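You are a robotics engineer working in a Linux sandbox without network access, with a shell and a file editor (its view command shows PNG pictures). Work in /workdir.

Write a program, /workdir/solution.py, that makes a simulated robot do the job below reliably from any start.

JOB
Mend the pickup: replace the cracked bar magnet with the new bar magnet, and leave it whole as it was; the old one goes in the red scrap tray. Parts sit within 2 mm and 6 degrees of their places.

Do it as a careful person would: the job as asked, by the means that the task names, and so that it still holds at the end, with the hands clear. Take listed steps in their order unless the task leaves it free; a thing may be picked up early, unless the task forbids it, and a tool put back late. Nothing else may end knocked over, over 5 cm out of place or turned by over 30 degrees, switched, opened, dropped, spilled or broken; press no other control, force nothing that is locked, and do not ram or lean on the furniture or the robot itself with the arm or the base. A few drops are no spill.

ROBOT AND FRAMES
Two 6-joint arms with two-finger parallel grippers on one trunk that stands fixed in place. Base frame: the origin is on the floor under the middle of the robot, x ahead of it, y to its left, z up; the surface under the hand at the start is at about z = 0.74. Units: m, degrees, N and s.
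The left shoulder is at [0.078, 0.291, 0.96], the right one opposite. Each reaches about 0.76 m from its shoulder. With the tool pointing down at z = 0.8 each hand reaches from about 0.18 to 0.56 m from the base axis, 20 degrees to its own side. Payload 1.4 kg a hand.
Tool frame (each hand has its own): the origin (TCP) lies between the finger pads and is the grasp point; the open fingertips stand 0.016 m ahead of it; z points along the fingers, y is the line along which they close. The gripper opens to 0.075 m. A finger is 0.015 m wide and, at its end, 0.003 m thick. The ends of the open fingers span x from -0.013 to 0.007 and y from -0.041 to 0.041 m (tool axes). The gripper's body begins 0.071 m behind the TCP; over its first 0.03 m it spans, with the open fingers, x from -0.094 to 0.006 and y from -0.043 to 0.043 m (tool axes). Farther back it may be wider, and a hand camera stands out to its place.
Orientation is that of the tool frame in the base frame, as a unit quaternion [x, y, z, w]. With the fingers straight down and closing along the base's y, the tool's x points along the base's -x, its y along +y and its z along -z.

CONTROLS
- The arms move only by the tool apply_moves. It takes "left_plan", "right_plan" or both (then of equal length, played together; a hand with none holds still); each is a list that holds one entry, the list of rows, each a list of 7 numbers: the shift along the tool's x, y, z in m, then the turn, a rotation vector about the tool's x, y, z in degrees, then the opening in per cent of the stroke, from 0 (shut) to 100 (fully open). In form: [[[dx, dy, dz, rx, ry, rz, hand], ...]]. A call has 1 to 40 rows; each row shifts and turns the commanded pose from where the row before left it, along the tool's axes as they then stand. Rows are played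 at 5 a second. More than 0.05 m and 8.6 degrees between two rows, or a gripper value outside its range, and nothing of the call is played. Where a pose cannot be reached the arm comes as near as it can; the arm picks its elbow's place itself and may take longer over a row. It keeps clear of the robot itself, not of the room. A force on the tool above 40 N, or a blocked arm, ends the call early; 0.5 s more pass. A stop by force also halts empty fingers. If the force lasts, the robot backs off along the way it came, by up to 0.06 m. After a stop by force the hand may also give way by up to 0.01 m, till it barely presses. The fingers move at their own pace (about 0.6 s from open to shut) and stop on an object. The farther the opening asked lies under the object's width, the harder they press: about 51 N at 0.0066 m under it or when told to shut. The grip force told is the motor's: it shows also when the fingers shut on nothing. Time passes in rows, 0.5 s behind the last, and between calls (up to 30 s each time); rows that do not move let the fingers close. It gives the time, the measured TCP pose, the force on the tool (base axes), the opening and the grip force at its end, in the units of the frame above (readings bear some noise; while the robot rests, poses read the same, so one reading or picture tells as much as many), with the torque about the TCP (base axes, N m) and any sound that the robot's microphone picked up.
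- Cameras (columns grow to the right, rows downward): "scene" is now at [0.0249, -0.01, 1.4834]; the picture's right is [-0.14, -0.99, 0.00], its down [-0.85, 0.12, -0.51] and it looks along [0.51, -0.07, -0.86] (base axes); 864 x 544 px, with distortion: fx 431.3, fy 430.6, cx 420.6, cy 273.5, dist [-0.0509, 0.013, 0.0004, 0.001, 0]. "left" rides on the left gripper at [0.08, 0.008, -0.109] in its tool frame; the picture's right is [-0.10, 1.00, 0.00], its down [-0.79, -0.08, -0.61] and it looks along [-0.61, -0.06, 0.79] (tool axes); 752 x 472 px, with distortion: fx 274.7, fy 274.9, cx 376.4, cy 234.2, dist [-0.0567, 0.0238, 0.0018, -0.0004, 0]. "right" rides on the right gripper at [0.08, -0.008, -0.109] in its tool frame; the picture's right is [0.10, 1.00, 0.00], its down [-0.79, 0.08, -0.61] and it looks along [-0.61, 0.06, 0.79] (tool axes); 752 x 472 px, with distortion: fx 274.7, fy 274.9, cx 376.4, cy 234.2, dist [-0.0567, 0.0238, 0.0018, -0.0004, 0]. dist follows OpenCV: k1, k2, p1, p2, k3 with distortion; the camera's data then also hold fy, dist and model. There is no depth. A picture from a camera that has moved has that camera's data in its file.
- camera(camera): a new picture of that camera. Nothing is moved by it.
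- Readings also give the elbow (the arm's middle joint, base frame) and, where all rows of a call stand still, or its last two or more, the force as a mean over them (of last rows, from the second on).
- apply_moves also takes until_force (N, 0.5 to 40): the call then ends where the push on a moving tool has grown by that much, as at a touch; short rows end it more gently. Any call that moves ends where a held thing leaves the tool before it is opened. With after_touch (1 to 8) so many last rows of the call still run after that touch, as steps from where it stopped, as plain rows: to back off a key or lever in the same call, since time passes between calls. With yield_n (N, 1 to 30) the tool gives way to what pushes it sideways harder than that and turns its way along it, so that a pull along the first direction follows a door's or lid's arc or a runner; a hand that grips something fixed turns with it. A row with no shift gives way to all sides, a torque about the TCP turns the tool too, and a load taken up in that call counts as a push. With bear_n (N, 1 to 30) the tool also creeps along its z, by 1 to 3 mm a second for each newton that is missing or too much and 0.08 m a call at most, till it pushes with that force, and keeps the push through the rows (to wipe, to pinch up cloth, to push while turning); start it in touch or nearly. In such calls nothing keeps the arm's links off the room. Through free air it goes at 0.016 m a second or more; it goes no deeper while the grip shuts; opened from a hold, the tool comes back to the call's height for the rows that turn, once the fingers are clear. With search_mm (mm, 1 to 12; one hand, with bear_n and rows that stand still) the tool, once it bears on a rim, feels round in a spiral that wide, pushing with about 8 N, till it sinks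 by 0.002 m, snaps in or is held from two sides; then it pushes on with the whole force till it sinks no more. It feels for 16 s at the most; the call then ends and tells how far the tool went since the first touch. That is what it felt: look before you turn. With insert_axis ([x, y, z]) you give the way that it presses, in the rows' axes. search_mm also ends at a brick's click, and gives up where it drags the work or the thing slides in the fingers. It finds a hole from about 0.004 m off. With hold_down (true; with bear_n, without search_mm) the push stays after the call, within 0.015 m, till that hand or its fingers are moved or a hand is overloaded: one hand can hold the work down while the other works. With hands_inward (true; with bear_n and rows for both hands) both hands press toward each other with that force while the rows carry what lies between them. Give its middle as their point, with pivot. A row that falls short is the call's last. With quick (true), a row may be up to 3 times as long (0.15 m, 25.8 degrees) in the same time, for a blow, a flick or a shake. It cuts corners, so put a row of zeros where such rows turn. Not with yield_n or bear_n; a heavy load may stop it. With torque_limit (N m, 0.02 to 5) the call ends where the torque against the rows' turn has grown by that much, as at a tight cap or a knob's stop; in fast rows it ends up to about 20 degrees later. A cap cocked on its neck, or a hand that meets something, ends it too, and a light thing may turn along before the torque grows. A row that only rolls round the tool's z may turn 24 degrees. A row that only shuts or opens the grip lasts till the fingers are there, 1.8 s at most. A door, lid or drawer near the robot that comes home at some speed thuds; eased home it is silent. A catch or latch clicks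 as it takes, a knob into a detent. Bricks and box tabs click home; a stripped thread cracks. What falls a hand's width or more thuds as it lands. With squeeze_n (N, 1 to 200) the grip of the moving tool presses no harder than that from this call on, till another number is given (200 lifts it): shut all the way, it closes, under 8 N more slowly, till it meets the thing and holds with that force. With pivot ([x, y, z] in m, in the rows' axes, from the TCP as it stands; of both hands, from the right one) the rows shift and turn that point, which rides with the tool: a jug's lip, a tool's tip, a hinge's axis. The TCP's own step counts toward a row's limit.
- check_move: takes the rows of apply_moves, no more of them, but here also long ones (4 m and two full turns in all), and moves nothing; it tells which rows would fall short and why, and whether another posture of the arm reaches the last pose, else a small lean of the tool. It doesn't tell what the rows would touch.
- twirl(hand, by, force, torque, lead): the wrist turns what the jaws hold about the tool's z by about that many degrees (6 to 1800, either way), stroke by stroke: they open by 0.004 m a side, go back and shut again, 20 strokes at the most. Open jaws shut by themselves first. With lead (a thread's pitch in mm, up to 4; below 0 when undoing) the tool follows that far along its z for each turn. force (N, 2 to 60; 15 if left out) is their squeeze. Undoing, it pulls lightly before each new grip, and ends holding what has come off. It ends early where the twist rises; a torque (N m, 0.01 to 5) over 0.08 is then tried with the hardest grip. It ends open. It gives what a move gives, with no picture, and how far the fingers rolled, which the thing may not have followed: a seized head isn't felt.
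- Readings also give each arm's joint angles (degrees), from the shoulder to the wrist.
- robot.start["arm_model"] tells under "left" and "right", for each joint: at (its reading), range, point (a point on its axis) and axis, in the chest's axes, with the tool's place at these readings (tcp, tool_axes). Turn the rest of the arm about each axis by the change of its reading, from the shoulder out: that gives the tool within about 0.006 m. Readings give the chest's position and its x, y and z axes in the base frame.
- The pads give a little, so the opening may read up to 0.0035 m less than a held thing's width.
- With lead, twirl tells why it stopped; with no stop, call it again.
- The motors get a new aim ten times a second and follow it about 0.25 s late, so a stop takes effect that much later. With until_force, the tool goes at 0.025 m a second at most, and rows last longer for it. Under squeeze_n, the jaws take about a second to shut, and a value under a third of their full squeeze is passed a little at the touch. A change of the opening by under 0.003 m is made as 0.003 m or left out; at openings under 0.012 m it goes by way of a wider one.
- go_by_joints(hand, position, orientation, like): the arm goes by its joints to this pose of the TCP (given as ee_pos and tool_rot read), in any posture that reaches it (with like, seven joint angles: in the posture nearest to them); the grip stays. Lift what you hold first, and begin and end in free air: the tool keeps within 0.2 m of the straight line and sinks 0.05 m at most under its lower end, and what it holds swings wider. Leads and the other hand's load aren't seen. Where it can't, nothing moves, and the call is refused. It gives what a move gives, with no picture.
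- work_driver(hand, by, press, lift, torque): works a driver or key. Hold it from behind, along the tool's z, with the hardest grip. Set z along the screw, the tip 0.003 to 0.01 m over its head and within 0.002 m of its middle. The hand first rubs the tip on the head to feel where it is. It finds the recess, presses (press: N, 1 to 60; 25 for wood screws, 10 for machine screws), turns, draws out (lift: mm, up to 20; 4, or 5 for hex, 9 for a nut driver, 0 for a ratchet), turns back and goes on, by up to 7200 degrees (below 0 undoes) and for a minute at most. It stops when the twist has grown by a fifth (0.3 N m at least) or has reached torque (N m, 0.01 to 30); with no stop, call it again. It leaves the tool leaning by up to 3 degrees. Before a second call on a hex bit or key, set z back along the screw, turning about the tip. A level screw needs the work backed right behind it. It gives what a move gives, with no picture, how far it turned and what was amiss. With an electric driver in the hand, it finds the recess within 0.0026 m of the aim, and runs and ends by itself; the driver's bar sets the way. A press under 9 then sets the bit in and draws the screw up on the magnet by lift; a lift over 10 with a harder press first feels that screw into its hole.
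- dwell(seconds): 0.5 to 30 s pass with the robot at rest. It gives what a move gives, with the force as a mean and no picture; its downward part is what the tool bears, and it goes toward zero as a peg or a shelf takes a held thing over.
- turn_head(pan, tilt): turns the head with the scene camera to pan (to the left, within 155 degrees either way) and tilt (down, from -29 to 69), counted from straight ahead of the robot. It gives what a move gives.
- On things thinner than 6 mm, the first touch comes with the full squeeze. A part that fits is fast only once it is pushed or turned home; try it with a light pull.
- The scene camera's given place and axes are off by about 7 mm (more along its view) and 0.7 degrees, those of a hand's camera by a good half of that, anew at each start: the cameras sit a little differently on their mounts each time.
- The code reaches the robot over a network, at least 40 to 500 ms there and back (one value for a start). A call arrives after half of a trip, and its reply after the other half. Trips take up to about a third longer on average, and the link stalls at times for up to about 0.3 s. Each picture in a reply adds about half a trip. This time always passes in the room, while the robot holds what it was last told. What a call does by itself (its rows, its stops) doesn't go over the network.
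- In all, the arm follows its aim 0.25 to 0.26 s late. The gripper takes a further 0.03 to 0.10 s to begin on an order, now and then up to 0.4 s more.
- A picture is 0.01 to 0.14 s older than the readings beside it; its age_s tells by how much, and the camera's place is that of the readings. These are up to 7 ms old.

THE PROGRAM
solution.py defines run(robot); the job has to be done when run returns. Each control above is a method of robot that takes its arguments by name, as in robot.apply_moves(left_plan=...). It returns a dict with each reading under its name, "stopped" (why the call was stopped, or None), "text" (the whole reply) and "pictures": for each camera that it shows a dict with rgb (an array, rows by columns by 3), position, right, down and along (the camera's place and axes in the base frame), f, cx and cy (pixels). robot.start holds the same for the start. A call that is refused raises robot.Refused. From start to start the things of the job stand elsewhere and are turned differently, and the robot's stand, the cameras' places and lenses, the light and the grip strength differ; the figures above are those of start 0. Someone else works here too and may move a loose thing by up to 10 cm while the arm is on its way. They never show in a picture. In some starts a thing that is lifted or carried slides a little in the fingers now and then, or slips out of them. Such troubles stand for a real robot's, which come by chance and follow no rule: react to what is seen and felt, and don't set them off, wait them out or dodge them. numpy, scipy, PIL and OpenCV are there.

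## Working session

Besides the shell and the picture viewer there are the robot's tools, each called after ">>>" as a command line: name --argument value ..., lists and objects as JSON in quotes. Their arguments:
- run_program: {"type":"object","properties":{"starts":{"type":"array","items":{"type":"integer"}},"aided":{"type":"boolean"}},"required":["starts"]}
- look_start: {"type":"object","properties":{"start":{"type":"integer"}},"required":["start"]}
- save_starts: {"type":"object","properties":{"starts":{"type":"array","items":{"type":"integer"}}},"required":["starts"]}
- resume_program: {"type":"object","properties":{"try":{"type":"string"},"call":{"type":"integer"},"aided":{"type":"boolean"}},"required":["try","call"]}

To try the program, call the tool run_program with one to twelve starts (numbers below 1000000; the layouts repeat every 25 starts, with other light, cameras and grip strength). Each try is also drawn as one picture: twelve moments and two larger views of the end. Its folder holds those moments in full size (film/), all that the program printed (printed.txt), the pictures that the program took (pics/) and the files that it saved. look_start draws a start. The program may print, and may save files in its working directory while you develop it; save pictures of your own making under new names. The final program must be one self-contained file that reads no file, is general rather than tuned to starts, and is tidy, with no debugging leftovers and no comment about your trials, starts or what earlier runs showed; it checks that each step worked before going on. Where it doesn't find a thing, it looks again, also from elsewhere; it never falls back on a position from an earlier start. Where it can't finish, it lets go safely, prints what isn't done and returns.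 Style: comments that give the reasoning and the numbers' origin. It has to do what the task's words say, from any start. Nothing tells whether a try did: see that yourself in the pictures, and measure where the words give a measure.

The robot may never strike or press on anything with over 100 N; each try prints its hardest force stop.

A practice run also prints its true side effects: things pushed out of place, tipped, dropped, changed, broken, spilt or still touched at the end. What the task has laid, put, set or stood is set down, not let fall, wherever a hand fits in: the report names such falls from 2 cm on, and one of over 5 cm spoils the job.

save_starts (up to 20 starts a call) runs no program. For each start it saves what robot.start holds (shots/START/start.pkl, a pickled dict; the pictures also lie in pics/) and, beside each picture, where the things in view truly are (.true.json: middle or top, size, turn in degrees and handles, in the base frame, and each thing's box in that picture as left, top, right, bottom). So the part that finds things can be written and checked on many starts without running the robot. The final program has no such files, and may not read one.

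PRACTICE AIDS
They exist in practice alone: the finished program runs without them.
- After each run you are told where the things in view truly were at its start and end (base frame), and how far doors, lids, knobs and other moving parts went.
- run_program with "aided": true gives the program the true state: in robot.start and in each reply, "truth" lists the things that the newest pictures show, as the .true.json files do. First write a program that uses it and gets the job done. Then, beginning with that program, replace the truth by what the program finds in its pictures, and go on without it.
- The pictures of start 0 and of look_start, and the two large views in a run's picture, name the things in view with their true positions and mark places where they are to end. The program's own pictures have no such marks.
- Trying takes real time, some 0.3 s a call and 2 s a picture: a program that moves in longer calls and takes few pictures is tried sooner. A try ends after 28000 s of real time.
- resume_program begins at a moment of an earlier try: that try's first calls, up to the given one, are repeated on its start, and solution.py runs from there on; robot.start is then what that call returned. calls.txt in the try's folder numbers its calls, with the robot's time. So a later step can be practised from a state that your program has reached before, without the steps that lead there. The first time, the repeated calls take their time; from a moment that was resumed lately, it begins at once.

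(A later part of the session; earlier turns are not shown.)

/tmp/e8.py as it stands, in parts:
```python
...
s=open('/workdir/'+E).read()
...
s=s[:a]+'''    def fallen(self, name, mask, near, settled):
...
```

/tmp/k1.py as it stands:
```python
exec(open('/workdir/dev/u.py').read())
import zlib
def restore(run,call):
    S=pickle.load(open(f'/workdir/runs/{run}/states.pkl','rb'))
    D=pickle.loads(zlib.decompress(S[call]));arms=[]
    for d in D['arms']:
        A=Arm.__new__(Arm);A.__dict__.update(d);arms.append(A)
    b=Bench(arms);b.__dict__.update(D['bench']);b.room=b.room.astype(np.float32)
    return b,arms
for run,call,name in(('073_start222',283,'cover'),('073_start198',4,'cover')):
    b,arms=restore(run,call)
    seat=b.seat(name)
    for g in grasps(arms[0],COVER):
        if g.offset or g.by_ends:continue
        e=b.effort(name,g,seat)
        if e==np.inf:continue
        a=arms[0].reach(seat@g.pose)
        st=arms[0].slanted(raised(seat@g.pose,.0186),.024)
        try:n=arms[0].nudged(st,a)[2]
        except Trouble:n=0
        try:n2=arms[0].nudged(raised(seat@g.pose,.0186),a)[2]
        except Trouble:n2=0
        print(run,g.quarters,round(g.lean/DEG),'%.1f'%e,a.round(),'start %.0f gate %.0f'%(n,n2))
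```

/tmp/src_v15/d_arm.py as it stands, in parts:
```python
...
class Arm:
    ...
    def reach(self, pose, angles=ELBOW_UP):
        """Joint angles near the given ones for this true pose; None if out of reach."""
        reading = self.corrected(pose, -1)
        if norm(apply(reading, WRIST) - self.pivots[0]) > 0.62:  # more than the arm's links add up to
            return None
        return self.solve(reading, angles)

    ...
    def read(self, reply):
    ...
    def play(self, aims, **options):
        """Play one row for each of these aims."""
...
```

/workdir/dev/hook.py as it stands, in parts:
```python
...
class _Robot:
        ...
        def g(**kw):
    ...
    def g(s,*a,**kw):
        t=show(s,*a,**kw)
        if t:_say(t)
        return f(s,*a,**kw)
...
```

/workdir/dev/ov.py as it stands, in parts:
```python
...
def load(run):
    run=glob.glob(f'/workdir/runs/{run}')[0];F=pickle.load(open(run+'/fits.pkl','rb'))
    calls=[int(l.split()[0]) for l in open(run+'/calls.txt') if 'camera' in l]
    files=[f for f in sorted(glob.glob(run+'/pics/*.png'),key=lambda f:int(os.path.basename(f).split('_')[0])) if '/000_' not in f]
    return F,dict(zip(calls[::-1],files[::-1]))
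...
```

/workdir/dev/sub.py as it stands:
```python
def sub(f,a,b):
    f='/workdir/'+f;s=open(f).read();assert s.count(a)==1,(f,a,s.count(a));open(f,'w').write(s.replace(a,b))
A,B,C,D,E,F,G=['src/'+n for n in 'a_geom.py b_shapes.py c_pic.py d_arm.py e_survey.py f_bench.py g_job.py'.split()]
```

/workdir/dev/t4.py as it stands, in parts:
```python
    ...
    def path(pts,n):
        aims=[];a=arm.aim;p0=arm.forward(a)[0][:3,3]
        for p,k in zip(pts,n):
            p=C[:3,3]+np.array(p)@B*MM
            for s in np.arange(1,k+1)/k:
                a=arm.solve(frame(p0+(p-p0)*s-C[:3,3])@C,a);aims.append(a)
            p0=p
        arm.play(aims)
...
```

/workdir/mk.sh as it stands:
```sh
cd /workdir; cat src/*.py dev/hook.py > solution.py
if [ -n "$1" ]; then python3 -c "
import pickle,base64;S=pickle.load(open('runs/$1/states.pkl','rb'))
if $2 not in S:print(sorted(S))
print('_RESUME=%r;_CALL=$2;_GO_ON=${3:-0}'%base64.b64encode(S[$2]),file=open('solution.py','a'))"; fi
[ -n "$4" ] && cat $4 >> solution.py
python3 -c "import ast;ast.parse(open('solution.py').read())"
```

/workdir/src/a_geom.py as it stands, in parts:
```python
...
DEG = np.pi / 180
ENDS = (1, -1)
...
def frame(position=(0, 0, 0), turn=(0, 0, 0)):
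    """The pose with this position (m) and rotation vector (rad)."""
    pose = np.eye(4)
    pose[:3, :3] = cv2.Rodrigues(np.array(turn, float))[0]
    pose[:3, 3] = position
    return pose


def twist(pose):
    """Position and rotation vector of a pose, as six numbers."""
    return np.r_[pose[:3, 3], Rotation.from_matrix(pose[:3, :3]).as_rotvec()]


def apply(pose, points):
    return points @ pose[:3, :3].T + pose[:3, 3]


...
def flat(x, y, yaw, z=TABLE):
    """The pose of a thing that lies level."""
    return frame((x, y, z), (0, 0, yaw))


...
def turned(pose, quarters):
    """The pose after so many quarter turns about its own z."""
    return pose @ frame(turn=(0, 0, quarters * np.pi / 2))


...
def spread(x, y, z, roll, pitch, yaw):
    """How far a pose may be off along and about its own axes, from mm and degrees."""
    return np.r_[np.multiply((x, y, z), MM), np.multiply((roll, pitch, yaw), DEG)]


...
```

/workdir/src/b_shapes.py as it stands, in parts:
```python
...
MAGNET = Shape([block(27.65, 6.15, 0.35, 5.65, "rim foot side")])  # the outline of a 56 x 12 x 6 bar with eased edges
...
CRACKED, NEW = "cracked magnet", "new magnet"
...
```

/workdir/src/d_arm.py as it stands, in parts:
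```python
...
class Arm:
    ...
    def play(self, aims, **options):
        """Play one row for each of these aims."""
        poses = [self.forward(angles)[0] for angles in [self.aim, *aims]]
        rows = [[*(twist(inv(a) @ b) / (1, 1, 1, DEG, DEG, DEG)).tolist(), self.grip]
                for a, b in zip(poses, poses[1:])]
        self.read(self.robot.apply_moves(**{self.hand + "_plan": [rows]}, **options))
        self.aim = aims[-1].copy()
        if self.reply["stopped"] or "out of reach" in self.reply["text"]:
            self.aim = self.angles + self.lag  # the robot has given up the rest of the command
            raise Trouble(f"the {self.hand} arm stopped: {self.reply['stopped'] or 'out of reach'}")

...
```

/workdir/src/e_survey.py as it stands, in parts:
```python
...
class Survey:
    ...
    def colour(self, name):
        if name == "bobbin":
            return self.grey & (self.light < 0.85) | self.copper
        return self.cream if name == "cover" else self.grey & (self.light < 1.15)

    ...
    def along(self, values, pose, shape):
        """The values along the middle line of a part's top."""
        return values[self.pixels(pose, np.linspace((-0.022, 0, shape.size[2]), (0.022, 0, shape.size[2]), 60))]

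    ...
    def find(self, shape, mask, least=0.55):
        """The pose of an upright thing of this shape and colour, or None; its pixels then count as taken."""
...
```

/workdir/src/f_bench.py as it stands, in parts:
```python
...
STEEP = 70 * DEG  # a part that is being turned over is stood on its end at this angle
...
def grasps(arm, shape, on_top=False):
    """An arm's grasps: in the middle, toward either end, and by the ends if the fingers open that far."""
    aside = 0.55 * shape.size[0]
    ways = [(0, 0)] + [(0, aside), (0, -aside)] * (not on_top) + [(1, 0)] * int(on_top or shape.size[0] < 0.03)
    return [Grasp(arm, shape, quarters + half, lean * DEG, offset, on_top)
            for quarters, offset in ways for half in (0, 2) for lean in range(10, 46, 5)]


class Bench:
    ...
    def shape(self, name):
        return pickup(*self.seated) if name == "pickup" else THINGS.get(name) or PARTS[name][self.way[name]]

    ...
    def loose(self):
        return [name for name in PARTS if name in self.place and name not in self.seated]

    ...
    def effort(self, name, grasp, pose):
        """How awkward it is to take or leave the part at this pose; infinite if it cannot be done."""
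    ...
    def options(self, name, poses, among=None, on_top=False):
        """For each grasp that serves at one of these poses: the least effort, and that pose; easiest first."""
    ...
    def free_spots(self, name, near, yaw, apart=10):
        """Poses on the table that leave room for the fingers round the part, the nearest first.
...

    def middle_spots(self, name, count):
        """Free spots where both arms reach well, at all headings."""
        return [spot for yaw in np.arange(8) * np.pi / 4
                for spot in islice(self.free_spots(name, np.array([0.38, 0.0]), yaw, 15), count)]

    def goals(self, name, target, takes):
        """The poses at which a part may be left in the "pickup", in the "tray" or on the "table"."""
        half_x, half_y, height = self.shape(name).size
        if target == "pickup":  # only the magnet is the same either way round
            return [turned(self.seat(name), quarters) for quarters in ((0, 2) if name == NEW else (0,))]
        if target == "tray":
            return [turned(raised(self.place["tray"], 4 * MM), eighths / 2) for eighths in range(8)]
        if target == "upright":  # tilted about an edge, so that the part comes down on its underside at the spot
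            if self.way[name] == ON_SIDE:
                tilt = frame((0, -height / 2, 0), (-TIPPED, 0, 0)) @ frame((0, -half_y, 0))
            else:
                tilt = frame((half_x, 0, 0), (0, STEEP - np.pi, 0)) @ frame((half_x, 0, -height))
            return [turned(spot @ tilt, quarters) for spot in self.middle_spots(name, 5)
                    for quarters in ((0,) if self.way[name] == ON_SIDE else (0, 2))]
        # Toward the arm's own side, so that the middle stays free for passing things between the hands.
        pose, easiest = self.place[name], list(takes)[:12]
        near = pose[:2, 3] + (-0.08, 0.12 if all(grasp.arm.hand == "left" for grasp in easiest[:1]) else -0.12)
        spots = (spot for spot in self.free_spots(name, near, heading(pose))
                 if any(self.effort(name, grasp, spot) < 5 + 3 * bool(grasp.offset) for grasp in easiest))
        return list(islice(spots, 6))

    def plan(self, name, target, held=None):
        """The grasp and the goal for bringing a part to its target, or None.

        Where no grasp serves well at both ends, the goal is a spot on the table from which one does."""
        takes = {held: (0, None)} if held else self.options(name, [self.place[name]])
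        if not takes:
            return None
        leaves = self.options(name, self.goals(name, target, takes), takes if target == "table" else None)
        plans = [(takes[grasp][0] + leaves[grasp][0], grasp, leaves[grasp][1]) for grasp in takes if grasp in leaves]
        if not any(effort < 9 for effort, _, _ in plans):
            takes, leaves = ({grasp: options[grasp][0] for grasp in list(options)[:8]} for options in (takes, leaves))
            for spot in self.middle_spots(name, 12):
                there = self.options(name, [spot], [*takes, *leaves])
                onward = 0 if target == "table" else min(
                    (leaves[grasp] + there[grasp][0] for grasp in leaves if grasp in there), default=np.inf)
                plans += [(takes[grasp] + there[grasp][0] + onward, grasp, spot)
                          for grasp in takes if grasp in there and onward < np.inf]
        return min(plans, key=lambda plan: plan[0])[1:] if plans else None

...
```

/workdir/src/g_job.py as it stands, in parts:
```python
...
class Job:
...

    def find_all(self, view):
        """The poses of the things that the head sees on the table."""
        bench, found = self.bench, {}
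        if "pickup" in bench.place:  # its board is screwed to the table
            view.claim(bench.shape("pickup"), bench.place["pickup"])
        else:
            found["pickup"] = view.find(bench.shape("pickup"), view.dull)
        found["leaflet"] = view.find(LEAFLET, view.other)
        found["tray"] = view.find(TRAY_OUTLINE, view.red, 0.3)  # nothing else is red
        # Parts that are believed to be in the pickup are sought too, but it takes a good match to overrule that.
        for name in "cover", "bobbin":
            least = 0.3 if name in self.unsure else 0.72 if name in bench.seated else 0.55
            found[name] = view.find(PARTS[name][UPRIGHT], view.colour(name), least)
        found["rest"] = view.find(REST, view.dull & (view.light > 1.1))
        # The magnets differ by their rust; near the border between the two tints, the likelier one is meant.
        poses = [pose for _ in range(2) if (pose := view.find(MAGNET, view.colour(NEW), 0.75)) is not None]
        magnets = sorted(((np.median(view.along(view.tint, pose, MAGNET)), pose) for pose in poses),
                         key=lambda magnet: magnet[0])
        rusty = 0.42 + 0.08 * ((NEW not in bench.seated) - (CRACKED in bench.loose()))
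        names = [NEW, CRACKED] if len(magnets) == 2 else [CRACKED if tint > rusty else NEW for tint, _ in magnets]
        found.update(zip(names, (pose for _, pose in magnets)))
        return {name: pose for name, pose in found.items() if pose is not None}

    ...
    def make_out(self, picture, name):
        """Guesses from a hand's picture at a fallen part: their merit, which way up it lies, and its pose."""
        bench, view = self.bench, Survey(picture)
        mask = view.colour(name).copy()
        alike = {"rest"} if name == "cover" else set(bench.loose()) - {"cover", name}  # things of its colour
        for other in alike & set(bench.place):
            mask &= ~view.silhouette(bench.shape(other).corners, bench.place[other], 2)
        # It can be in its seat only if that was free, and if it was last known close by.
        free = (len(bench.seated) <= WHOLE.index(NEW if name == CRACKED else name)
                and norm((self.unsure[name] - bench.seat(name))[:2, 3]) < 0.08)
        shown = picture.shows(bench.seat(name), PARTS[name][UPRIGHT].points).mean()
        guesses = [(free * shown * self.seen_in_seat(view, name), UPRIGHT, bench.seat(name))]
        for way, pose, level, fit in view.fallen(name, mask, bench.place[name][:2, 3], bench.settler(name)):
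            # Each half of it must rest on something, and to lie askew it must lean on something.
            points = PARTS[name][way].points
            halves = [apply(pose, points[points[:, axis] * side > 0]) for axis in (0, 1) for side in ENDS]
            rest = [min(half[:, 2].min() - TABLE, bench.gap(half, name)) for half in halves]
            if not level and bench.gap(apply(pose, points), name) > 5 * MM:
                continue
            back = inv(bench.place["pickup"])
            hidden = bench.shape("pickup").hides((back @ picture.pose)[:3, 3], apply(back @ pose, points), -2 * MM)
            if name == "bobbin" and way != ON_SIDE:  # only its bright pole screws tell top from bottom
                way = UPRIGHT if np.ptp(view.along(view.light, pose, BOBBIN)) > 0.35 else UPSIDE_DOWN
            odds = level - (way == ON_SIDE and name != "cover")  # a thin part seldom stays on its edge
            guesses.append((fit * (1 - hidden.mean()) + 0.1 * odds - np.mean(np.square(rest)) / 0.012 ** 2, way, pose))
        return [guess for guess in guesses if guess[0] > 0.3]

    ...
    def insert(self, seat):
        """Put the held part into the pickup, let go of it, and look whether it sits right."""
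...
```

```bash
cd /workdir && python3 - <<'E'
import sys;sys.path.insert(0,'dev')
from sub import *
sub(F,'''        # Toward the arm's own side, so that the middle stays free for passing things between the hands.
        pose, easiest = self.place[name], list(takes)[:12]
        near = pose[:2, 3] + (-0.08, 0.12 if all(grasp.arm.hand == "left" for grasp in easiest[:1]) else -0.12)
''','''        # Toward the robot, where the table is open and the arms reach best, and toward the arm's own side. The
        # cover goes farthest aside, so that it is not in the way of the parts that come after it.
        pose, easiest = self.place[name], list(takes)[:12]
        side = 1 if all(grasp.arm.hand == "left" for grasp in easiest[:1]) else -1
        near = pose[:2, 3] + (-0.1, side * (0.2 if name == "cover" else 0.07))
''')
sub(D,'''                for a, b in zip(poses, poses[1:])]
        self.read(''','''                for a, b in zip(poses, poses[1:])]
        if norm(rows[0][:3]) > 0.045 or norm(rows[0][3:6]) > 8:  # too long a row: the hand was held far back
            self.play(np.linspace(self.aim, aims[0], 20))
            return self.play(aims, **options)
        self.read(''')
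sub(G,'''        poses = [pose for _ in range(2) if (pose := view.find(MAGNET, view.colour(NEW), 0.75)) is not None]
        magnets = sorted(((np.median(view.along(view.tint, pose, MAGNET)), pose) for pose in poses),
                         key=lambda magnet: magnet[0])
''','''        poses = [view.find(MAGNET, view.colour(NEW), 0.75) for _ in range(2)]
        magnets = sorted(((np.median(view.along(view.tint, pose, MAGNET)), pose) for pose in poses
                          if pose is not None and not self.may_be_bobbin(pose)), key=lambda magnet: magnet[0])
''')
sub(G,'''    def find_all(self, view):''','''    def may_be_bobbin(self, pose):
        """Whether what looks like a magnet there may be a flange of the bobbin, if that lies awry."""
        near = {name for name in self.bench.loose() if norm((pose - self.bench.place[name])[:2, 3]) < 0.04}
        return not near & {NEW, CRACKED} and "bobbin" in near | set(self.unsure)

    def find_all(self, view):''')
sub(G,'''        for other in alike & set(bench.place):
''','''        for other in (alike | {NEW} if name == CRACKED else alike) & set(bench.place):
''')
E
cat > /tmp/k2.py <<'E'
exec(open('/tmp/k1.py').read().split("for run,call")[0])
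S=pickle.load(open('/workdir/runs/076_start119/states.pkl','rb'));print(sorted(S))
for call in [c for c in sorted(S) if c>=329][:12]:
    b,arms=restore('076_start119',call)
    if b.way['bobbin']!=2:continue
    name='bobbin'
    takes=b.options(name,[b.place[name]])
    goals=b.goals(name,'upright',takes)
    leaves=b.options(name,goals)
    print(call,b.place[name][:2,3].round(3),len(takes),len(goals),len(leaves),'common',len([g for g in takes if g in leaves]),len(b.middle_spots(name,12)))
    print('  takes',[(g.arm.hand[0],g.quarters,round(g.lean/DEG),round(g.offset*1000),round(e,1)) for g,(e,_) in list(takes.items())[:6]])
    print('  leaves',[(g.arm.hand[0],g.quarters,round(g.lean/DEG),round(g.offset*1000),round(e,1)) for g,(e,_) in list(leaves.items())[:6]])
E
sh mk.sh; python3 /tmp/k2.py
```

```text
[4, 25, 36, 57, 59, 63, 75, 98, 112, 129, 152, 157, 164, 180, 183, 188, 200, 203, 215, 218, 221, 233, 264, 269, 281, 310, 313, 326, 329, 341, 344, 356, 359, 371, 374, 388, 391, 403, 406, 419, 422, 434, 437, 451, 454, 468, 471, 483, 486, 498, 501, 513]
329 [  0.50   0.14] 21 80 0 common 0 96
  takes [('l', 0, 15, 0, np.float64(3.2)), ('l', 0, 20, 0, np.float64(3.4)), ('l', 0, 25, 0, np.float64(3.6)), ('l', 0, 10, 0, np.float64(4.1)), ('l', 0, 30, 0, np.float64(4.3)), ('l', 0, 10, -22, np.float64(4.4))]
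  leaves []
341 [  0.49   0.16] 23 80 0 common 0 96
  takes [('l', 0, 15, 0, 1.5), ('l', 0, 20, 0, 2.0), ('l', 0, 25, 0, 2.5), ('l', 0, 10, 0, np.float64(2.7)), ('l', 0, 30, 0, np.float64(3.8)), ('l', 0, 20, 22, 5.0)]
  leaves []
344 [  0.49   0.15] 24 80 0 common 0 96
  takes [('l', 0, 15, 0, np.float64(1.7)), ('l', 0, 20, 0, 2.0), ('l', 0, 25, 0, 2.5), ('l', 0, 30, 0, np.float64(3.4)), ('l', 0, 10, 0, np.float64(3.9)), ('l', 0, 10, -22, np.float64(4.2))]
  leaves []
356 [  0.46   0.23] 24 80 0 common 0 96
  takes [('l', 0, 10, 0, np.float64(3.5)), ('l', 0, 15, 0, np.float64(4.1)), ('l', 0, 20, 0, np.float64(4.4)), ('l', 0, 10, 22, np.float64(4.6)), ('l', 0, 25, 0, np.float64(4.8)), ('l', 0, 15, 22, np.float64(4.8))]
  leaves []
359 [  0.47   0.20] 16 80 0 common 0 96
  takes [('l', 0, 10, 0, np.float64(2.7)), ('l', 0, 15, 0, np.float64(3.9)), ('l', 0, 15, 22, 4.5), ('l', 0, 20, 22, 5.0), ('l', 0, 20, 0, np.float64(5.0)), ('l', 0, 25, 22, 5.5)]
  leaves []
371 [  0.47   0.23] 24 80 0 common 0 96
  takes [('l', 0, 10, 0, np.float64(2.3)), ('l', 0, 15, 0, np.float64(3.0)), ('l', 0, 20, 0, np.float64(3.7)), ('l', 0, 25, 0, np.float64(4.4)), ('l', 0, 15, 22, 4.5), ('l', 0, 10, -22, np.float64(4.7))]
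  leaves []
374 [  0.47   0.21] 24 80 0 common 0 96
  takes [('l', 0, 10, 0, np.float64(2.5)), ('l', 0, 15, 0, np.float64(3.7)), ('l', 0, 15, 22, 4.5), ('l', 0, 20, 0, np.float64(4.8)), ('l', 0, 20, 22, 5.0), ('l', 0, 25, 22, 5.5)]
  leaves []
388 [  0.47   0.24] 24 80 0 common 0 96
  takes [('l', 0, 10, 0, np.float64(1.0)), ('l', 0, 15, 0, np.float64(1.8)), ('l', 0, 20, 0, np.float64(2.7)), ('l', 0, 25, 0, np.float64(3.2)), ('l', 0, 10, -22, 4.0), ('l', 0, 30, 0, np.float64(4.3))]
  leaves []
391 [  0.47   0.22] 24 80 0 common 0 96
  takes [('l', 0, 10, 0, np.float64(1.9)), ('l', 0, 15, 0, np.float64(2.9)), ('l', 0, 20, 0, np.float64(4.0)), ('l', 0, 15, 22, 4.5), ('l', 0, 25, 0, np.float64(5.0)), ('l', 0, 20, 22, 5.0)]
  leaves []
403 [  0.47   0.24] 24 80 0 common 0 96
  takes [('l', 0, 10, 0, 1.0), ('l', 0, 15, 0, 1.5), ('l', 0, 20, 0, 2.0), ('l', 0, 25, 0, 2.5), ('l', 0, 30, 0, np.float64(3.8)), ('l', 0, 10, -22, 4.0)]
  leaves []
406 [  0.47   0.23] 24 80 0 common 0 96
  takes [('l', 0, 10, 0, np.float64(1.0)), ('l', 0, 15, 0, np.float64(1.8)), ('l', 0, 20, 0, np.float64(2.7)), ('l', 0, 25, 0, np.float64(3.7)), ('l', 0, 10, -22, np.float64(4.2)), ('l', 0, 15, 22, np.float64(4.6))]
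  leaves []
419 [  0.47   0.25] 24 80 0 common 0 96
  takes [('l', 0, 10, 0, 1.0), ('l', 0, 15, 0, 1.5), ('l', 0, 20, 0, 2.0), ('l', 0, 25, 0, 2.5), ('l', 0, 30, 0, np.float64(3.7)), ('l', 0, 10, -22, 4.0)]
  leaves []
```

```bash
cd /workdir && cat src/b_shapes.py && cat > /tmp/k3.py <<'E'
exec(open('/tmp/k1.py').read().split("for run,call")[0])
b,arms=restore('076_start119',403)
from collections import Counter
for name in 'bobbin','cover':
  b.way[name]=2
  takes=b.options(name,[b.place[name]])
  goals=b.goals(name,'upright',takes)
  C=Counter()
  for arm in arms:
    for g in grasps(arm,b.shape(name)):
      for pose in goals:
        tool,outline=pose@g.pose,apply(pose,g.outline)
        if (outline[:,2]<g.floor).any():C['floor']+=1;continue
        a=arm.reach(tool)
        if a is None:C['reach']+=1;continue
        spare=np.abs(arm.limits-a[:,None]).min()
        if spare<8:C['spare']+=1;continue
        e=b.effort(name,g,pose)
        C['gap' if e==np.inf else 'ok']+=1
  print(name,C,b.shape(name).size)
print([ (twist(a.error)/spread(1,1,1,1,1,1)).round(1) for a in arms])
E
python3 /tmp/k3.py; grep -l 'upright' runs/*/log.txt | tail -20
```

```text
# All sizes were measured in hand-camera pictures. A thing's frame lies in the middle of its
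# underside, with x along its length.
BOARD = [block(70, 34.8, 0, 14.8, "top foot side"), block(47, 20.8, 16, 27.4, "top foot"),
         *(disc(3.9, 15.9, (59.2 * i, 24 * j)) for i in ENDS for j in ENDS)]
BASEPLATE = [block(40.7, 14.9, 28, 29.3, "top", 5.7),
             *(block(4.9, 11.9, 29.5, 36, "top foot side", at=(33.7 * i, 0)) for i in ENDS),  # spacers
             *(block(1.9, 1.9, 36, 43, "side", 1.9, (34.6 * i, 0)) for i in ENDS),  # pins
             *(block(4.9, 1.75, 29.5, 32.8, "top", at=(23.9 * i, 8.65 * j)) for i in ENDS for j in ENDS)]
BARE_BOARD = Shape(BOARD)
MAGNET = Shape([block(27.65, 6.15, 0.35, 5.65, "rim foot side")])  # the outline of a 56 x 12 x 6 bar with eased edges
POLES = [(9.86 * (k - 2.5), 0) for k in range(6)]  # the bobbin's pole screws, and the cover's holes for them
BOBBIN = Shape([block(40.2, 14.55, 0, 11.3, "rim foot", 13.1)])  # black, so that from afar only its outline shows
BOBBIN.close = Shape([*BOBBIN.pieces, *(disc(2.6, 12.4, at) for at in POLES)])
COVER = Shape([block(43.6, 18, 0, 22, "top foot side", 6.3), *(disc(3.1, 22, at) for at in POLES)])
# The thin cover narrows in a grip, so there only its holes and its ends tell where it is.
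HELD_COVER = Shape([block(43.6, 18, 0, 22, "", 6.3), *COVER.pieces[1:],
                    *(block(0, 11, 0, 22, "top foot hollow", at=(43.6 * i, 0)) for i in ENDS)])
# Upside down it shows its rim, and its holes between its walls.
OPEN_COVER = Shape([block(43.6, 18, 0, 22, "top foot side hollow", 6.3), *walls(42.4, 16.8, 22),
                    *(disc(3.1, 1, at) for at in POLES)])
TRAY_OUTLINE = Shape([(ring(63.8, 42.8, 0, 5.5), ring(65, 45, 22, 7.9), "rim foot side hollow")])
TRAY = Shape([*TRAY_OUTLINE.pieces, block(62, 42.3, 23.5, 23.5, "top", 6), *walls(62.8, 42, 22)])
REST = Shape([block(25, 16, 0, 8, "top")])
# The leaflet is an A3 sheet that leans back on a prop; its frame lies 20 mm behind its front foot.
LEAFLET = Shape([(ring(211, 96.5, 0, at=(0, 76.5)), ring(211, 1, 261, at=(0, 133)), "top foot side")])
# The window sill overhangs the table at the height of a wrist; it is given in the frame of the fixed pickup.
SILL = Shape([block(600, 92, 211, 236, "top foot side", at=(752, 200))])
# The robot keeps a hand's camera 0.17 m ahead of its middle, up to 0.85 m high; it reads that place to 15 mm.
BODY = Shape([block(185, 600, 0, 865, "")])
# The wrist's motor stands out from the last joint's axis, on the side away from the shoulder.
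MOTOR = Shape([block(40, 33, -200, -133, "top foot side", at=(-70, 0))])

CRACKED, NEW = "cracked magnet", "new magnet"
THINGS = {"leaflet": LEAFLET, "tray": TRAY, "rest": REST, "sill": SILL, "body": BODY}
# The shapes of each part as it lies upright, on its side and upside down.
UPRIGHT, ON_SIDE, UPSIDE_DOWN = range(3)
PARTS = {"cover": (COVER, COVER.on_side(), OPEN_COVER), "bobbin": (BOBBIN, BOBBIN.on_side(), Shape(BOBBIN.pieces)),
         **dict.fromkeys((NEW, CRACKED), (MAGNET, MAGNET.on_side()))}
SEATS = {NEW: 29.5 * MM, CRACKED: 29.5 * MM, "bobbin": 36 * MM, "cover": 28 * MM}  # heights over the table
WHOLE = [NEW, "bobbin", "cover"]  # from the bottom up, as the leaflet shows them


@cache
def pickup(*names):
    """The pickup on its board with these parts in place."""
    return Shape(BOARD + BASEPLATE + [(low + (0, 0, SEATS[name]), high + (0, 0, SEATS[name]), edges)
                                      for name in names for low, high, edges in PARTS[name][UPRIGHT].pieces])


def fingers(opening):
    """Both fingers in the tool frame, from their sections (z, x from, x to, thickness)."""
    pieces = []
    for side in ENDS:
        root, bend, tip = (ring((x1 - x0) / 2, t / 2, z, at=((x0 + x1) / 2, side * (opening / MM + t + 0.6) / 2))
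                           for z, x0, x1, t in [(-40, -44, 7.1, 18.8), (-12, -26.6, 7, 7.2), (16, -6.8, 6.4, 2.5)])
        pieces += [(root, bend, "side"), (bend, tip, "side top")]
    return Shape(pieces)


@cache
def whole_hand(opening):
    """The fingers with their carriers, the gripper's body, the wrist and the camera, in the tool frame."""
    edges = "top foot side"
    return Shape([*fingers(opening).pieces, block(38, opening / MM / 2 + 38, -71, -52, edges, at=(-31, 0)),
                  block(50, 43, -101, -71, edges, at=(-44, 0)), block(45, 45, -280, -101, edges, 45, (-44, 0)),
                  block(18, 24, -128, -92, edges, at=(83, 0))])


bobbin Counter({'floor': 7520, 'reach': 160}) [  0.04   0.01   0.01]
cover Counter({'floor': 7520, 'reach': 156, 'spare': 4}) [  0.04   0.02   0.02]
[array([ -1.30,  -9.10,   1.40,  -0.70,  -1.30,  -0.60]), array([  5.70, -14.80,  -0.20,   0.60,   1.70,  -1.70])]
runs/051_start0/log.txt
runs/051_start2/log.txt
runs/051_start3/log.txt
runs/051_start4/log.txt
runs/051_start5/log.txt
runs/052_start8/log.txt
runs/052_start9/log.txt
runs/053_start23/log.txt
runs/059_start0/log.txt
runs/059_start13/log.txt
runs/059_start15/log.txt
runs/059_start21/log.txt
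runs/060_start2/log.txt
runs/067_start151/log.txt
runs/070_start174/log.txt
runs/075_start106/log.txt
runs/075_start112/log.txt
runs/076_start110/log.txt
runs/076_start116/log.txt
runs/076_start119/log.txt
```

```bash
cd /workdir && for r in $(grep -l 'upright' runs/*/log.txt | tail -20); do echo $r; grep -a -A12 'upright' $r | grep -a 'PICK\|LAY\|DRAG' | head -3 | cut -c1-170; done; grep -a -A14 'upright' runs/0[45]*/log.txt | grep -a 'way 2' | grep -a PICK | cut -c1-170 | tail
```

```text
runs/051_start0/log.txt
173   358 PICK cover left lean 10 ends False off 0 way 2 at 410.6 201.5 740.0   0.0   0.0 -70.9
202   403 PICK cover right lean 45 ends False off 24 way 2 at 411.5  31.3 740.0  -0.0  -0.0 -90.6
runs/051_start2/log.txt
147   321 PICK bobbin left lean 30 ends False off 0 way 2 at 417.4 109.8 740.0   0.0   0.0 -62.4
163   349 LAY 410.0 -150.0 740.0  -0.0  -0.0 -90.0
172   366 PICK bobbin right lean 45 ends False off 22 way 2 at 414.3 -157.5 740.0   0.0   0.0 -89.9
runs/051_start3/log.txt
184   414 PICK bobbin left lean 10 ends False off 0 way 2 at 488.3 227.2 740.0  -0.0  -0.0 -150.2
213   476 PICK bobbin left lean 45 ends False off 22 way 2 at 442.9  56.5 740.0  -0.0  -0.0 -135.5
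runs/051_start4/log.txt
167   376 PICK bobbin left lean 30 ends False off 0 way 2 at 472.7 249.6 740.0  -0.0  -0.0 -101.1
195   449 PICK bobbin left lean 30 ends False off 0 way 2 at 473.1 249.8 740.0  -0.0  -0.0 -101.1
222   515 PICK bobbin right lean 45 ends False off -22 way 2 at 411.5 -98.8 740.0   0.0   0.0  89.7
runs/051_start5/log.txt
150   333 PICK bobbin left lean 20 ends False off 0 way 2 at 467.0 177.7 740.0   0.0   0.0 -87.0
176   382 PICK bobbin right lean 45 ends False off 22 way 2 at 413.6 -121.0 740.0   0.0   0.0 -89.1
runs/052_start8/log.txt
614  1143 PICK cover right lean 45 ends False off 24 way 2 at 413.9 136.0 740.0  -0.0  -0.0 -102.8
634  1209 PICK cover left lean 10 ends False off 0 way 2 at 407.9 134.9 740.0  -0.0  -0.0 -96.6
665  1279 PICK cover right lean 45 ends False off -24 way 2 at 381.2 239.2 740.0   0.0   0.0  44.7
runs/052_start9/log.txt
180   437 PICK bobbin left lean 25 ends False off 0 way 2 at 510.3 226.3 740.0  -0.0  -0.0 -154.0
196   470 LAY 380.0 -150.0 740.0   0.0   0.0  90.0
208   500 PICK bobbin right lean 45 ends False off -22 way 2 at 384.1 -157.7 740.0   0.0   0.0  90.3
runs/053_start23/log.txt
242   461 PICK cover left lean 15 ends False off 0 way 1 at 411.6 132.5 740.0   0.0   0.0  89.1
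runs/059_start0/log.txt
232   512 PICK new magnet right lean 10 ends False off 0 way 1 at 395.5  49.5 740.0   0.0   0.0  76.5
244   568 PICK new magnet right lean 10 ends False off 0 way 1 at 396.0  49.7 740.0  -0.0  -0.0 -103.6
264   634 PICK new magnet right lean 10 ends True off 0 way 1 at 395.9  49.7 740.0  -0.0  -0.0 -103.5
runs/059_start13/log.txt
152   311 PICK bobbin left lean 10 ends False off 0 way 2 at 516.4 291.8 740.0   0.0   0.0 -56.9
180   374 PICK bobbin left lean 10 ends False off 0 way 2 at 450.3 217.1 740.0   0.0   0.0 -12.0
207   430 PICK bobbin left lean 45 ends False off -22 way 2 at 438.4 119.5 740.0   0.0   0.0  44.1
runs/059_start15/log.txt
194   392 PICK cover right lean 45 ends False off 24 way 2 at 400.9 160.9 740.0   0.0   0.0 -76.6
240   512 PICK cover right lean 45 ends False off 24 way 2 at 580.8   2.9 740.0   0.0   0.0 179.3
283   628 PICK cover right lean 45 ends False off 24 way 2 at 432.7 244.1 740.0  -0.0  -0.0 -135.6
runs/059_start21/log.txt
242   451 PICK cover left lean 45 ends False off -24 way 2 at 414.2 151.1 740.0  -0.0  -0.0 -94.7
264   531 PICK cover right lean 10 ends False off 0 way 1 at 382.9  81.9 740.0   0.0   0.0  88.1
277   595 PICK cover left lean 45 ends False off 24 way 2 at 401.8  94.1 740.0   0.0   0.0  85.6
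runs/060_start2/log.txt
270   599 PICK cover left lean 10 ends False off 0 way 1 at 509.7 249.3 740.0   0.0   0.0  53.0
runs/067_start151/log.txt
154   344 PICK new magnet left lean 20 ends True off 0 way 1 at 528.0 122.9 740.0   0.0   0.0 165.9
runs/070_start174/log.txt
157   352 PICK new magnet right lean 20 ends True off 0 way 1 at 359.3  82.4 740.0   0.0   0.0  60.8
runs/075_start106/log.txt
253   562 PICK bobbin left lean 10 ends False off 0 way 1 at 436.7 179.3 740.0   0.0   0.0 -80.0
330   767 PICK bobbin left lean 15 ends False off 0 way 1 at 435.0 179.0 740.0   0.0   0.0 -79.8
342   824 DRAG bobbin left lean 10 by -35.0   0.3   0.0   0.0   0.0   0.0
runs/075_start112/log.txt
245   474 PICK cover right lean 25 ends False off 0 way 2 at 402.1 151.7 740.0  -0.0  -0.0 -118.8
282   544 PICK cover right lean 45 ends False off 24 way 2 at 391.5 -216.6 740.0   0.0   0.0 -89.8
runs/076_start110/log.txt
229   499 DRAG bobbin left lean 30 by  -0.8  65.0   0.0   0.0   0.0   0.0
253   541 DRAG bobbin left lean 30 by -37.4  87.3   0.0   0.0   0.0   0.0
449  1110 DRAG bobbin left lean 45 by   0.5 -45.0   0.0   0.0   0.0   0.0
runs/076_start116/log.txt
134   283 PICK bobbin left lean 20 ends False off 0 way 1 at 530.6 207.4 740.0   0.0   0.0  89.1
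187   481 DRAG bobbin left lean 20 by -36.0  87.9   0.0   0.0   0.0   0.0
281   800 DRAG bobbin left lean 20 by -36.0  87.9   0.0   0.0   0.0   0.0
runs/076_start119/log.txt
152   321 PICK bobbin right lean 35 ends False off 22 way 1 at 538.3  52.2 740.0   0.0   0.0 -89.3
215   559 DRAG bobbin left lean 20 by  -0.5  95.0   0.0   0.0   0.0   0.0
281   742 DRAG bobbin left lean 20 by -36.8  87.6   0.0   0.0   0.0   0.0
runs/059_start15/log.txt-464  1107 PICK cover right lean 45 ends False off 24 way 2 at 428.2 250.2 740.0  -0.0  -0.0 -135.4
runs/059_start21/log.txt-242   451 PICK cover left lean 45 ends False off -24 way 2 at 414.2 151.1 740.0  -0.0  -0.0 -94.7
runs/059_start21/log.txt-277   595 PICK cover left lean 45 ends False off 24 way 2 at 401.8  94.1 740.0   0.0   0.0  85.6
runs/059_start21/log.txt-318   696 PICK cover left lean 10 ends False off 0 way 2 at 506.2 298.7 740.0   0.0   0.0 134.2
runs/059_start21/log.txt-347   754 PICK cover left lean 45 ends False off 24 way 2 at 439.8  33.5 740.0   0.0   0.0  89.9
runs/059_start21/log.txt-387   840 PICK cover left lean 10 ends False off 0 way 2 at 445.4 234.8 740.0   0.0   0.0 134.5
runs/059_start21/log.txt-415   894 PICK cover left lean 45 ends False off 24 way 2 at 439.1  30.6 740.0   0.0   0.0  89.4
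runs/059_start21/log.txt-455   982 PICK cover left lean 45 ends False off 24 way 2 at 534.4 301.9 740.0   0.0   0.0 135.7
runs/059_start21/log.txt-496  1083 PICK cover left lean 45 ends False off 24 way 2 at 436.9 208.8 740.0  -0.0  -0.0 -135.8
runs/059_start21/log.txt-537  1183 PICK cover left lean 45 ends False off 24 way 2 at 536.4 299.1 740.0   0.0   0.0 134.3
```

```bash
cd /workdir && cat > /tmp/k3.py <<'E'
exec(open('/tmp/k1.py').read().split("for run,call")[0])
b,arms=restore('076_start119',403)
print(arms[0].limits.tolist())
name='bobbin';b.way[name]=2
half_x, half_y, height = b.shape(name).size
tilt = frame((half_x, 0, 0), (0, STEEP - np.pi, 0)) @ frame((half_x, 0, -height))
keep=dict(b.place)
for k in list(b.place):
    if k not in('body','bobbin'):del b.place[k]
arm=arms[0];arm.error=np.eye(4)
gs=[g for g in grasps(arm,b.shape(name)) if g.lean>40*DEG and g.offset]
print('y:',*['%4d'%(y*100) for y in np.arange(-.25,.46,.05)])
for x in np.arange(.26,.62,.04):
    row=[]
    for y in np.arange(-.25,.46,.05):
        ok=[k for k in range(8) if any(b.effort(name,g,turned(flat(x,y,k*np.pi/4)@tilt,q))<np.inf for g in gs for q in(0,))]
        row.append(''.join(map(str,ok)))
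    print('%.2f'%x,*['%4s'%r for r in row])
b.place=keep
print([s[:2,3].round(2).tolist() for s in b.middle_spots(name,5)])
E
python3 /tmp/k3.py
```

```text
[[-148.0, 173.0], [-88.0, 118.0], [28.0, 175.0], [-88.0, 88.0], [2.0, 178.0], [-118.0, 118.0]]
y:  -25  -20  -15  -10   -5    0    4    9   14   19   24   29   34   39   44Traceback (most recent call last):
  File "/tmp/k3.py", line 16, in <module>
    ok=[k for k in range(8) if any(b.effort(name,g,turned(flat(x,y,k*np.pi/4)@tilt,q))<np.inf for g in gs for q in(0,))]
                               ~~~^^^^^^^^^^^^^^^^^^^^^^^^^^^^^^^^^^^^^^^^^^^^^^^^^^^^^^^^^^^^^^^^^^^^^^^^^^^^^^^^^^^^^
  File "/tmp/k3.py", line 16, in <genexpr>
    ok=[k for k in range(8) if any(b.effort(name,g,turned(flat(x,y,k*np.pi/4)@tilt,q))<np.inf for g in gs for q in(0,))]
                                   ~~~~~~~~^^^^^^^^^^^^^^^^^^^^^^^^^^^^^^^^^^^^^^^^^^^
  File "/workdir/src/f_bench.py", line 99, in effort
    tool, outline, nested = pose @ grasp.pose, apply(pose, grasp.outline), self.in_seat(name, pose)
                                                                           ~~~~~~~~~~~~^^^^^^^^^^^^
  File "/workdir/src/f_bench.py", line 95, in in_seat
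    return norm((pose - self.seat(name))[:3, 3]) < MM
                        ~~~~~~~~~^^^^^^
  File "/workdir/src/f_bench.py", line 54, in seat
    return raised(self.place["pickup"], SEATS[name])
                  ~~~~~~~~~~^^^^^^^^^^
KeyError: 'pickup'
```

```bash
cd /workdir && sed -i "s/^arm=arms\[0\];/b.place['pickup']=flat(2,2,0)\narm=arms[0];/" /tmp/k3.py && python3 /tmp/k3.py
```

```text
[[-148.0, 173.0], [-88.0, 118.0], [28.0, 175.0], [-88.0, 88.0], [2.0, 178.0], [-118.0, 118.0]]
y:  -25  -20  -15  -10   -5    0    4    9   14   19   24   29   34   39   44
0.26         5    5    5    5    5    5    5   56  256  256   26  236  236   23
0.30         5    5    5    5    5    5    5   56    6   26   26   26    2   23
0.34                   5    5    5         6    6    6   26   26   26    2    2
0.38                                       6    6    6   26   26   26    2    2
0.42                                  1   16   16   16    6   26    2   27   27
0.46                                  1   16   16   16    6   26    2   27   27
0.50                                  1   16   16    6    6         2    2   27
0.54                                  1   16    6    6                   2    2
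0.58                                      16    6                             2
[[0.56, -0.15], [0.59, -0.15], [0.41, 0.27], [0.44, 0.27], [0.62, -0.15], [0.41, 0.27], [0.62, -0.18], [0.41, 0.3], [0.44, 0.3], [0.47, 0.3], [0.38, 0.0], [0.38, -0.03], [0.41, 0.0], [0.38, 0.03], [0.41, -0.03], [0.44, 0.27], [0.47, 0.27], [0.41, 0.3], [0.44, 0.3], [0.47, 0.3], [0.56, -0.15], [0.59, -0.15], [0.41, 0.27], [0.44, 0.27], [0.62, -0.15], [0.41, 0.27], [0.62, -0.18], [0.41, 0.3], [0.44, 0.3], [0.47, 0.3], [0.38, 0.0], [0.38, -0.03], [0.41, 0.0], [0.38, 0.03], [0.41, -0.03], [0.44, 0.27], [0.47, 0.27], [0.41, 0.3], [0.44, 0.3], [0.47, 0.3]]
```

```bash
cd /workdir && python3 - <<'E'
import sys;sys.path.insert(0,'dev')
from sub import *
sub(F,'''    def middle_spots(self, name, count):
        """Free spots where both arms reach well, at all headings."""
        return [spot for yaw in np.arange(8) * np.pi / 4
                for spot in islice(self.free_spots(name, np.array([0.38, 0.0]), yaw, 15), count)]
''','''    def handy_spots(self, name, count, sides=(0,)):
        """Free spots at all headings: in the middle, where both arms reach well, or before either shoulder."""
        return [spot for side in sides for yaw in np.arange(8) * np.pi / 4
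                for spot in islice(self.free_spots(name, np.array([0.38, 0.2 * side]), yaw, 15), count)]
''')
sub(F,'''self.middle_spots(name, 5)''','''self.handy_spots(name, 3, (0, *ENDS))''')
sub(F,'''self.middle_spots(name, 12)''','''self.handy_spots(name, 12)''')
E
grep -n middle_spots src/*.py dev/hook.py dev/fake.py; sh mk.sh; cat > /tmp/k2.py <<'E'
exec(open('/tmp/k1.py').read().split("for run,call")[0])
import time
for call in 329,344,359,403:
    b,arms=restore('076_start119',call)
    t=time.time();p=b.plan('bobbin','upright');t=time.time()-t
    g,goal=p
    print(call,b.place['bobbin'][:2,3].round(3),g.arm.hand,round(g.lean/DEG),g.offset,(twist(goal)/spread(1,1,1,1,1,1)).round(),'%.1f s'%t)
E
python3 /tmp/k2.py
```

```text
329 [  0.50   0.14] left 15 0 [410.00 360.00 740.00   0.00   0.00 -45.00] 4.5 s
344 [  0.49   0.15] left 15 0 [410.00 360.00 740.00   0.00   0.00 -45.00] 4.4 s
359 [  0.47   0.20] left 10 0 [410.00 360.00 740.00   0.00   0.00 -45.00] 4.4 s
403 [  0.47   0.24] left 10 0 [410.00 360.00 740.00   0.00   0.00 -45.00] 4.4 s
```

```bash
cd /workdir && awk 'length>120' src/*.py; cp -r src /tmp/src_v16; sh mk.sh; cat dev/fake.py >> solution.py; echo '_SEED=7;_PROB=lambda name,seated:0.5 if name=="bobbin" else 0.15;_DIST=(.005,.12)' >> solution.py; python3 -c "import ast;ast.parse(open('solution.py').read())"
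```

```text
(no output)
```

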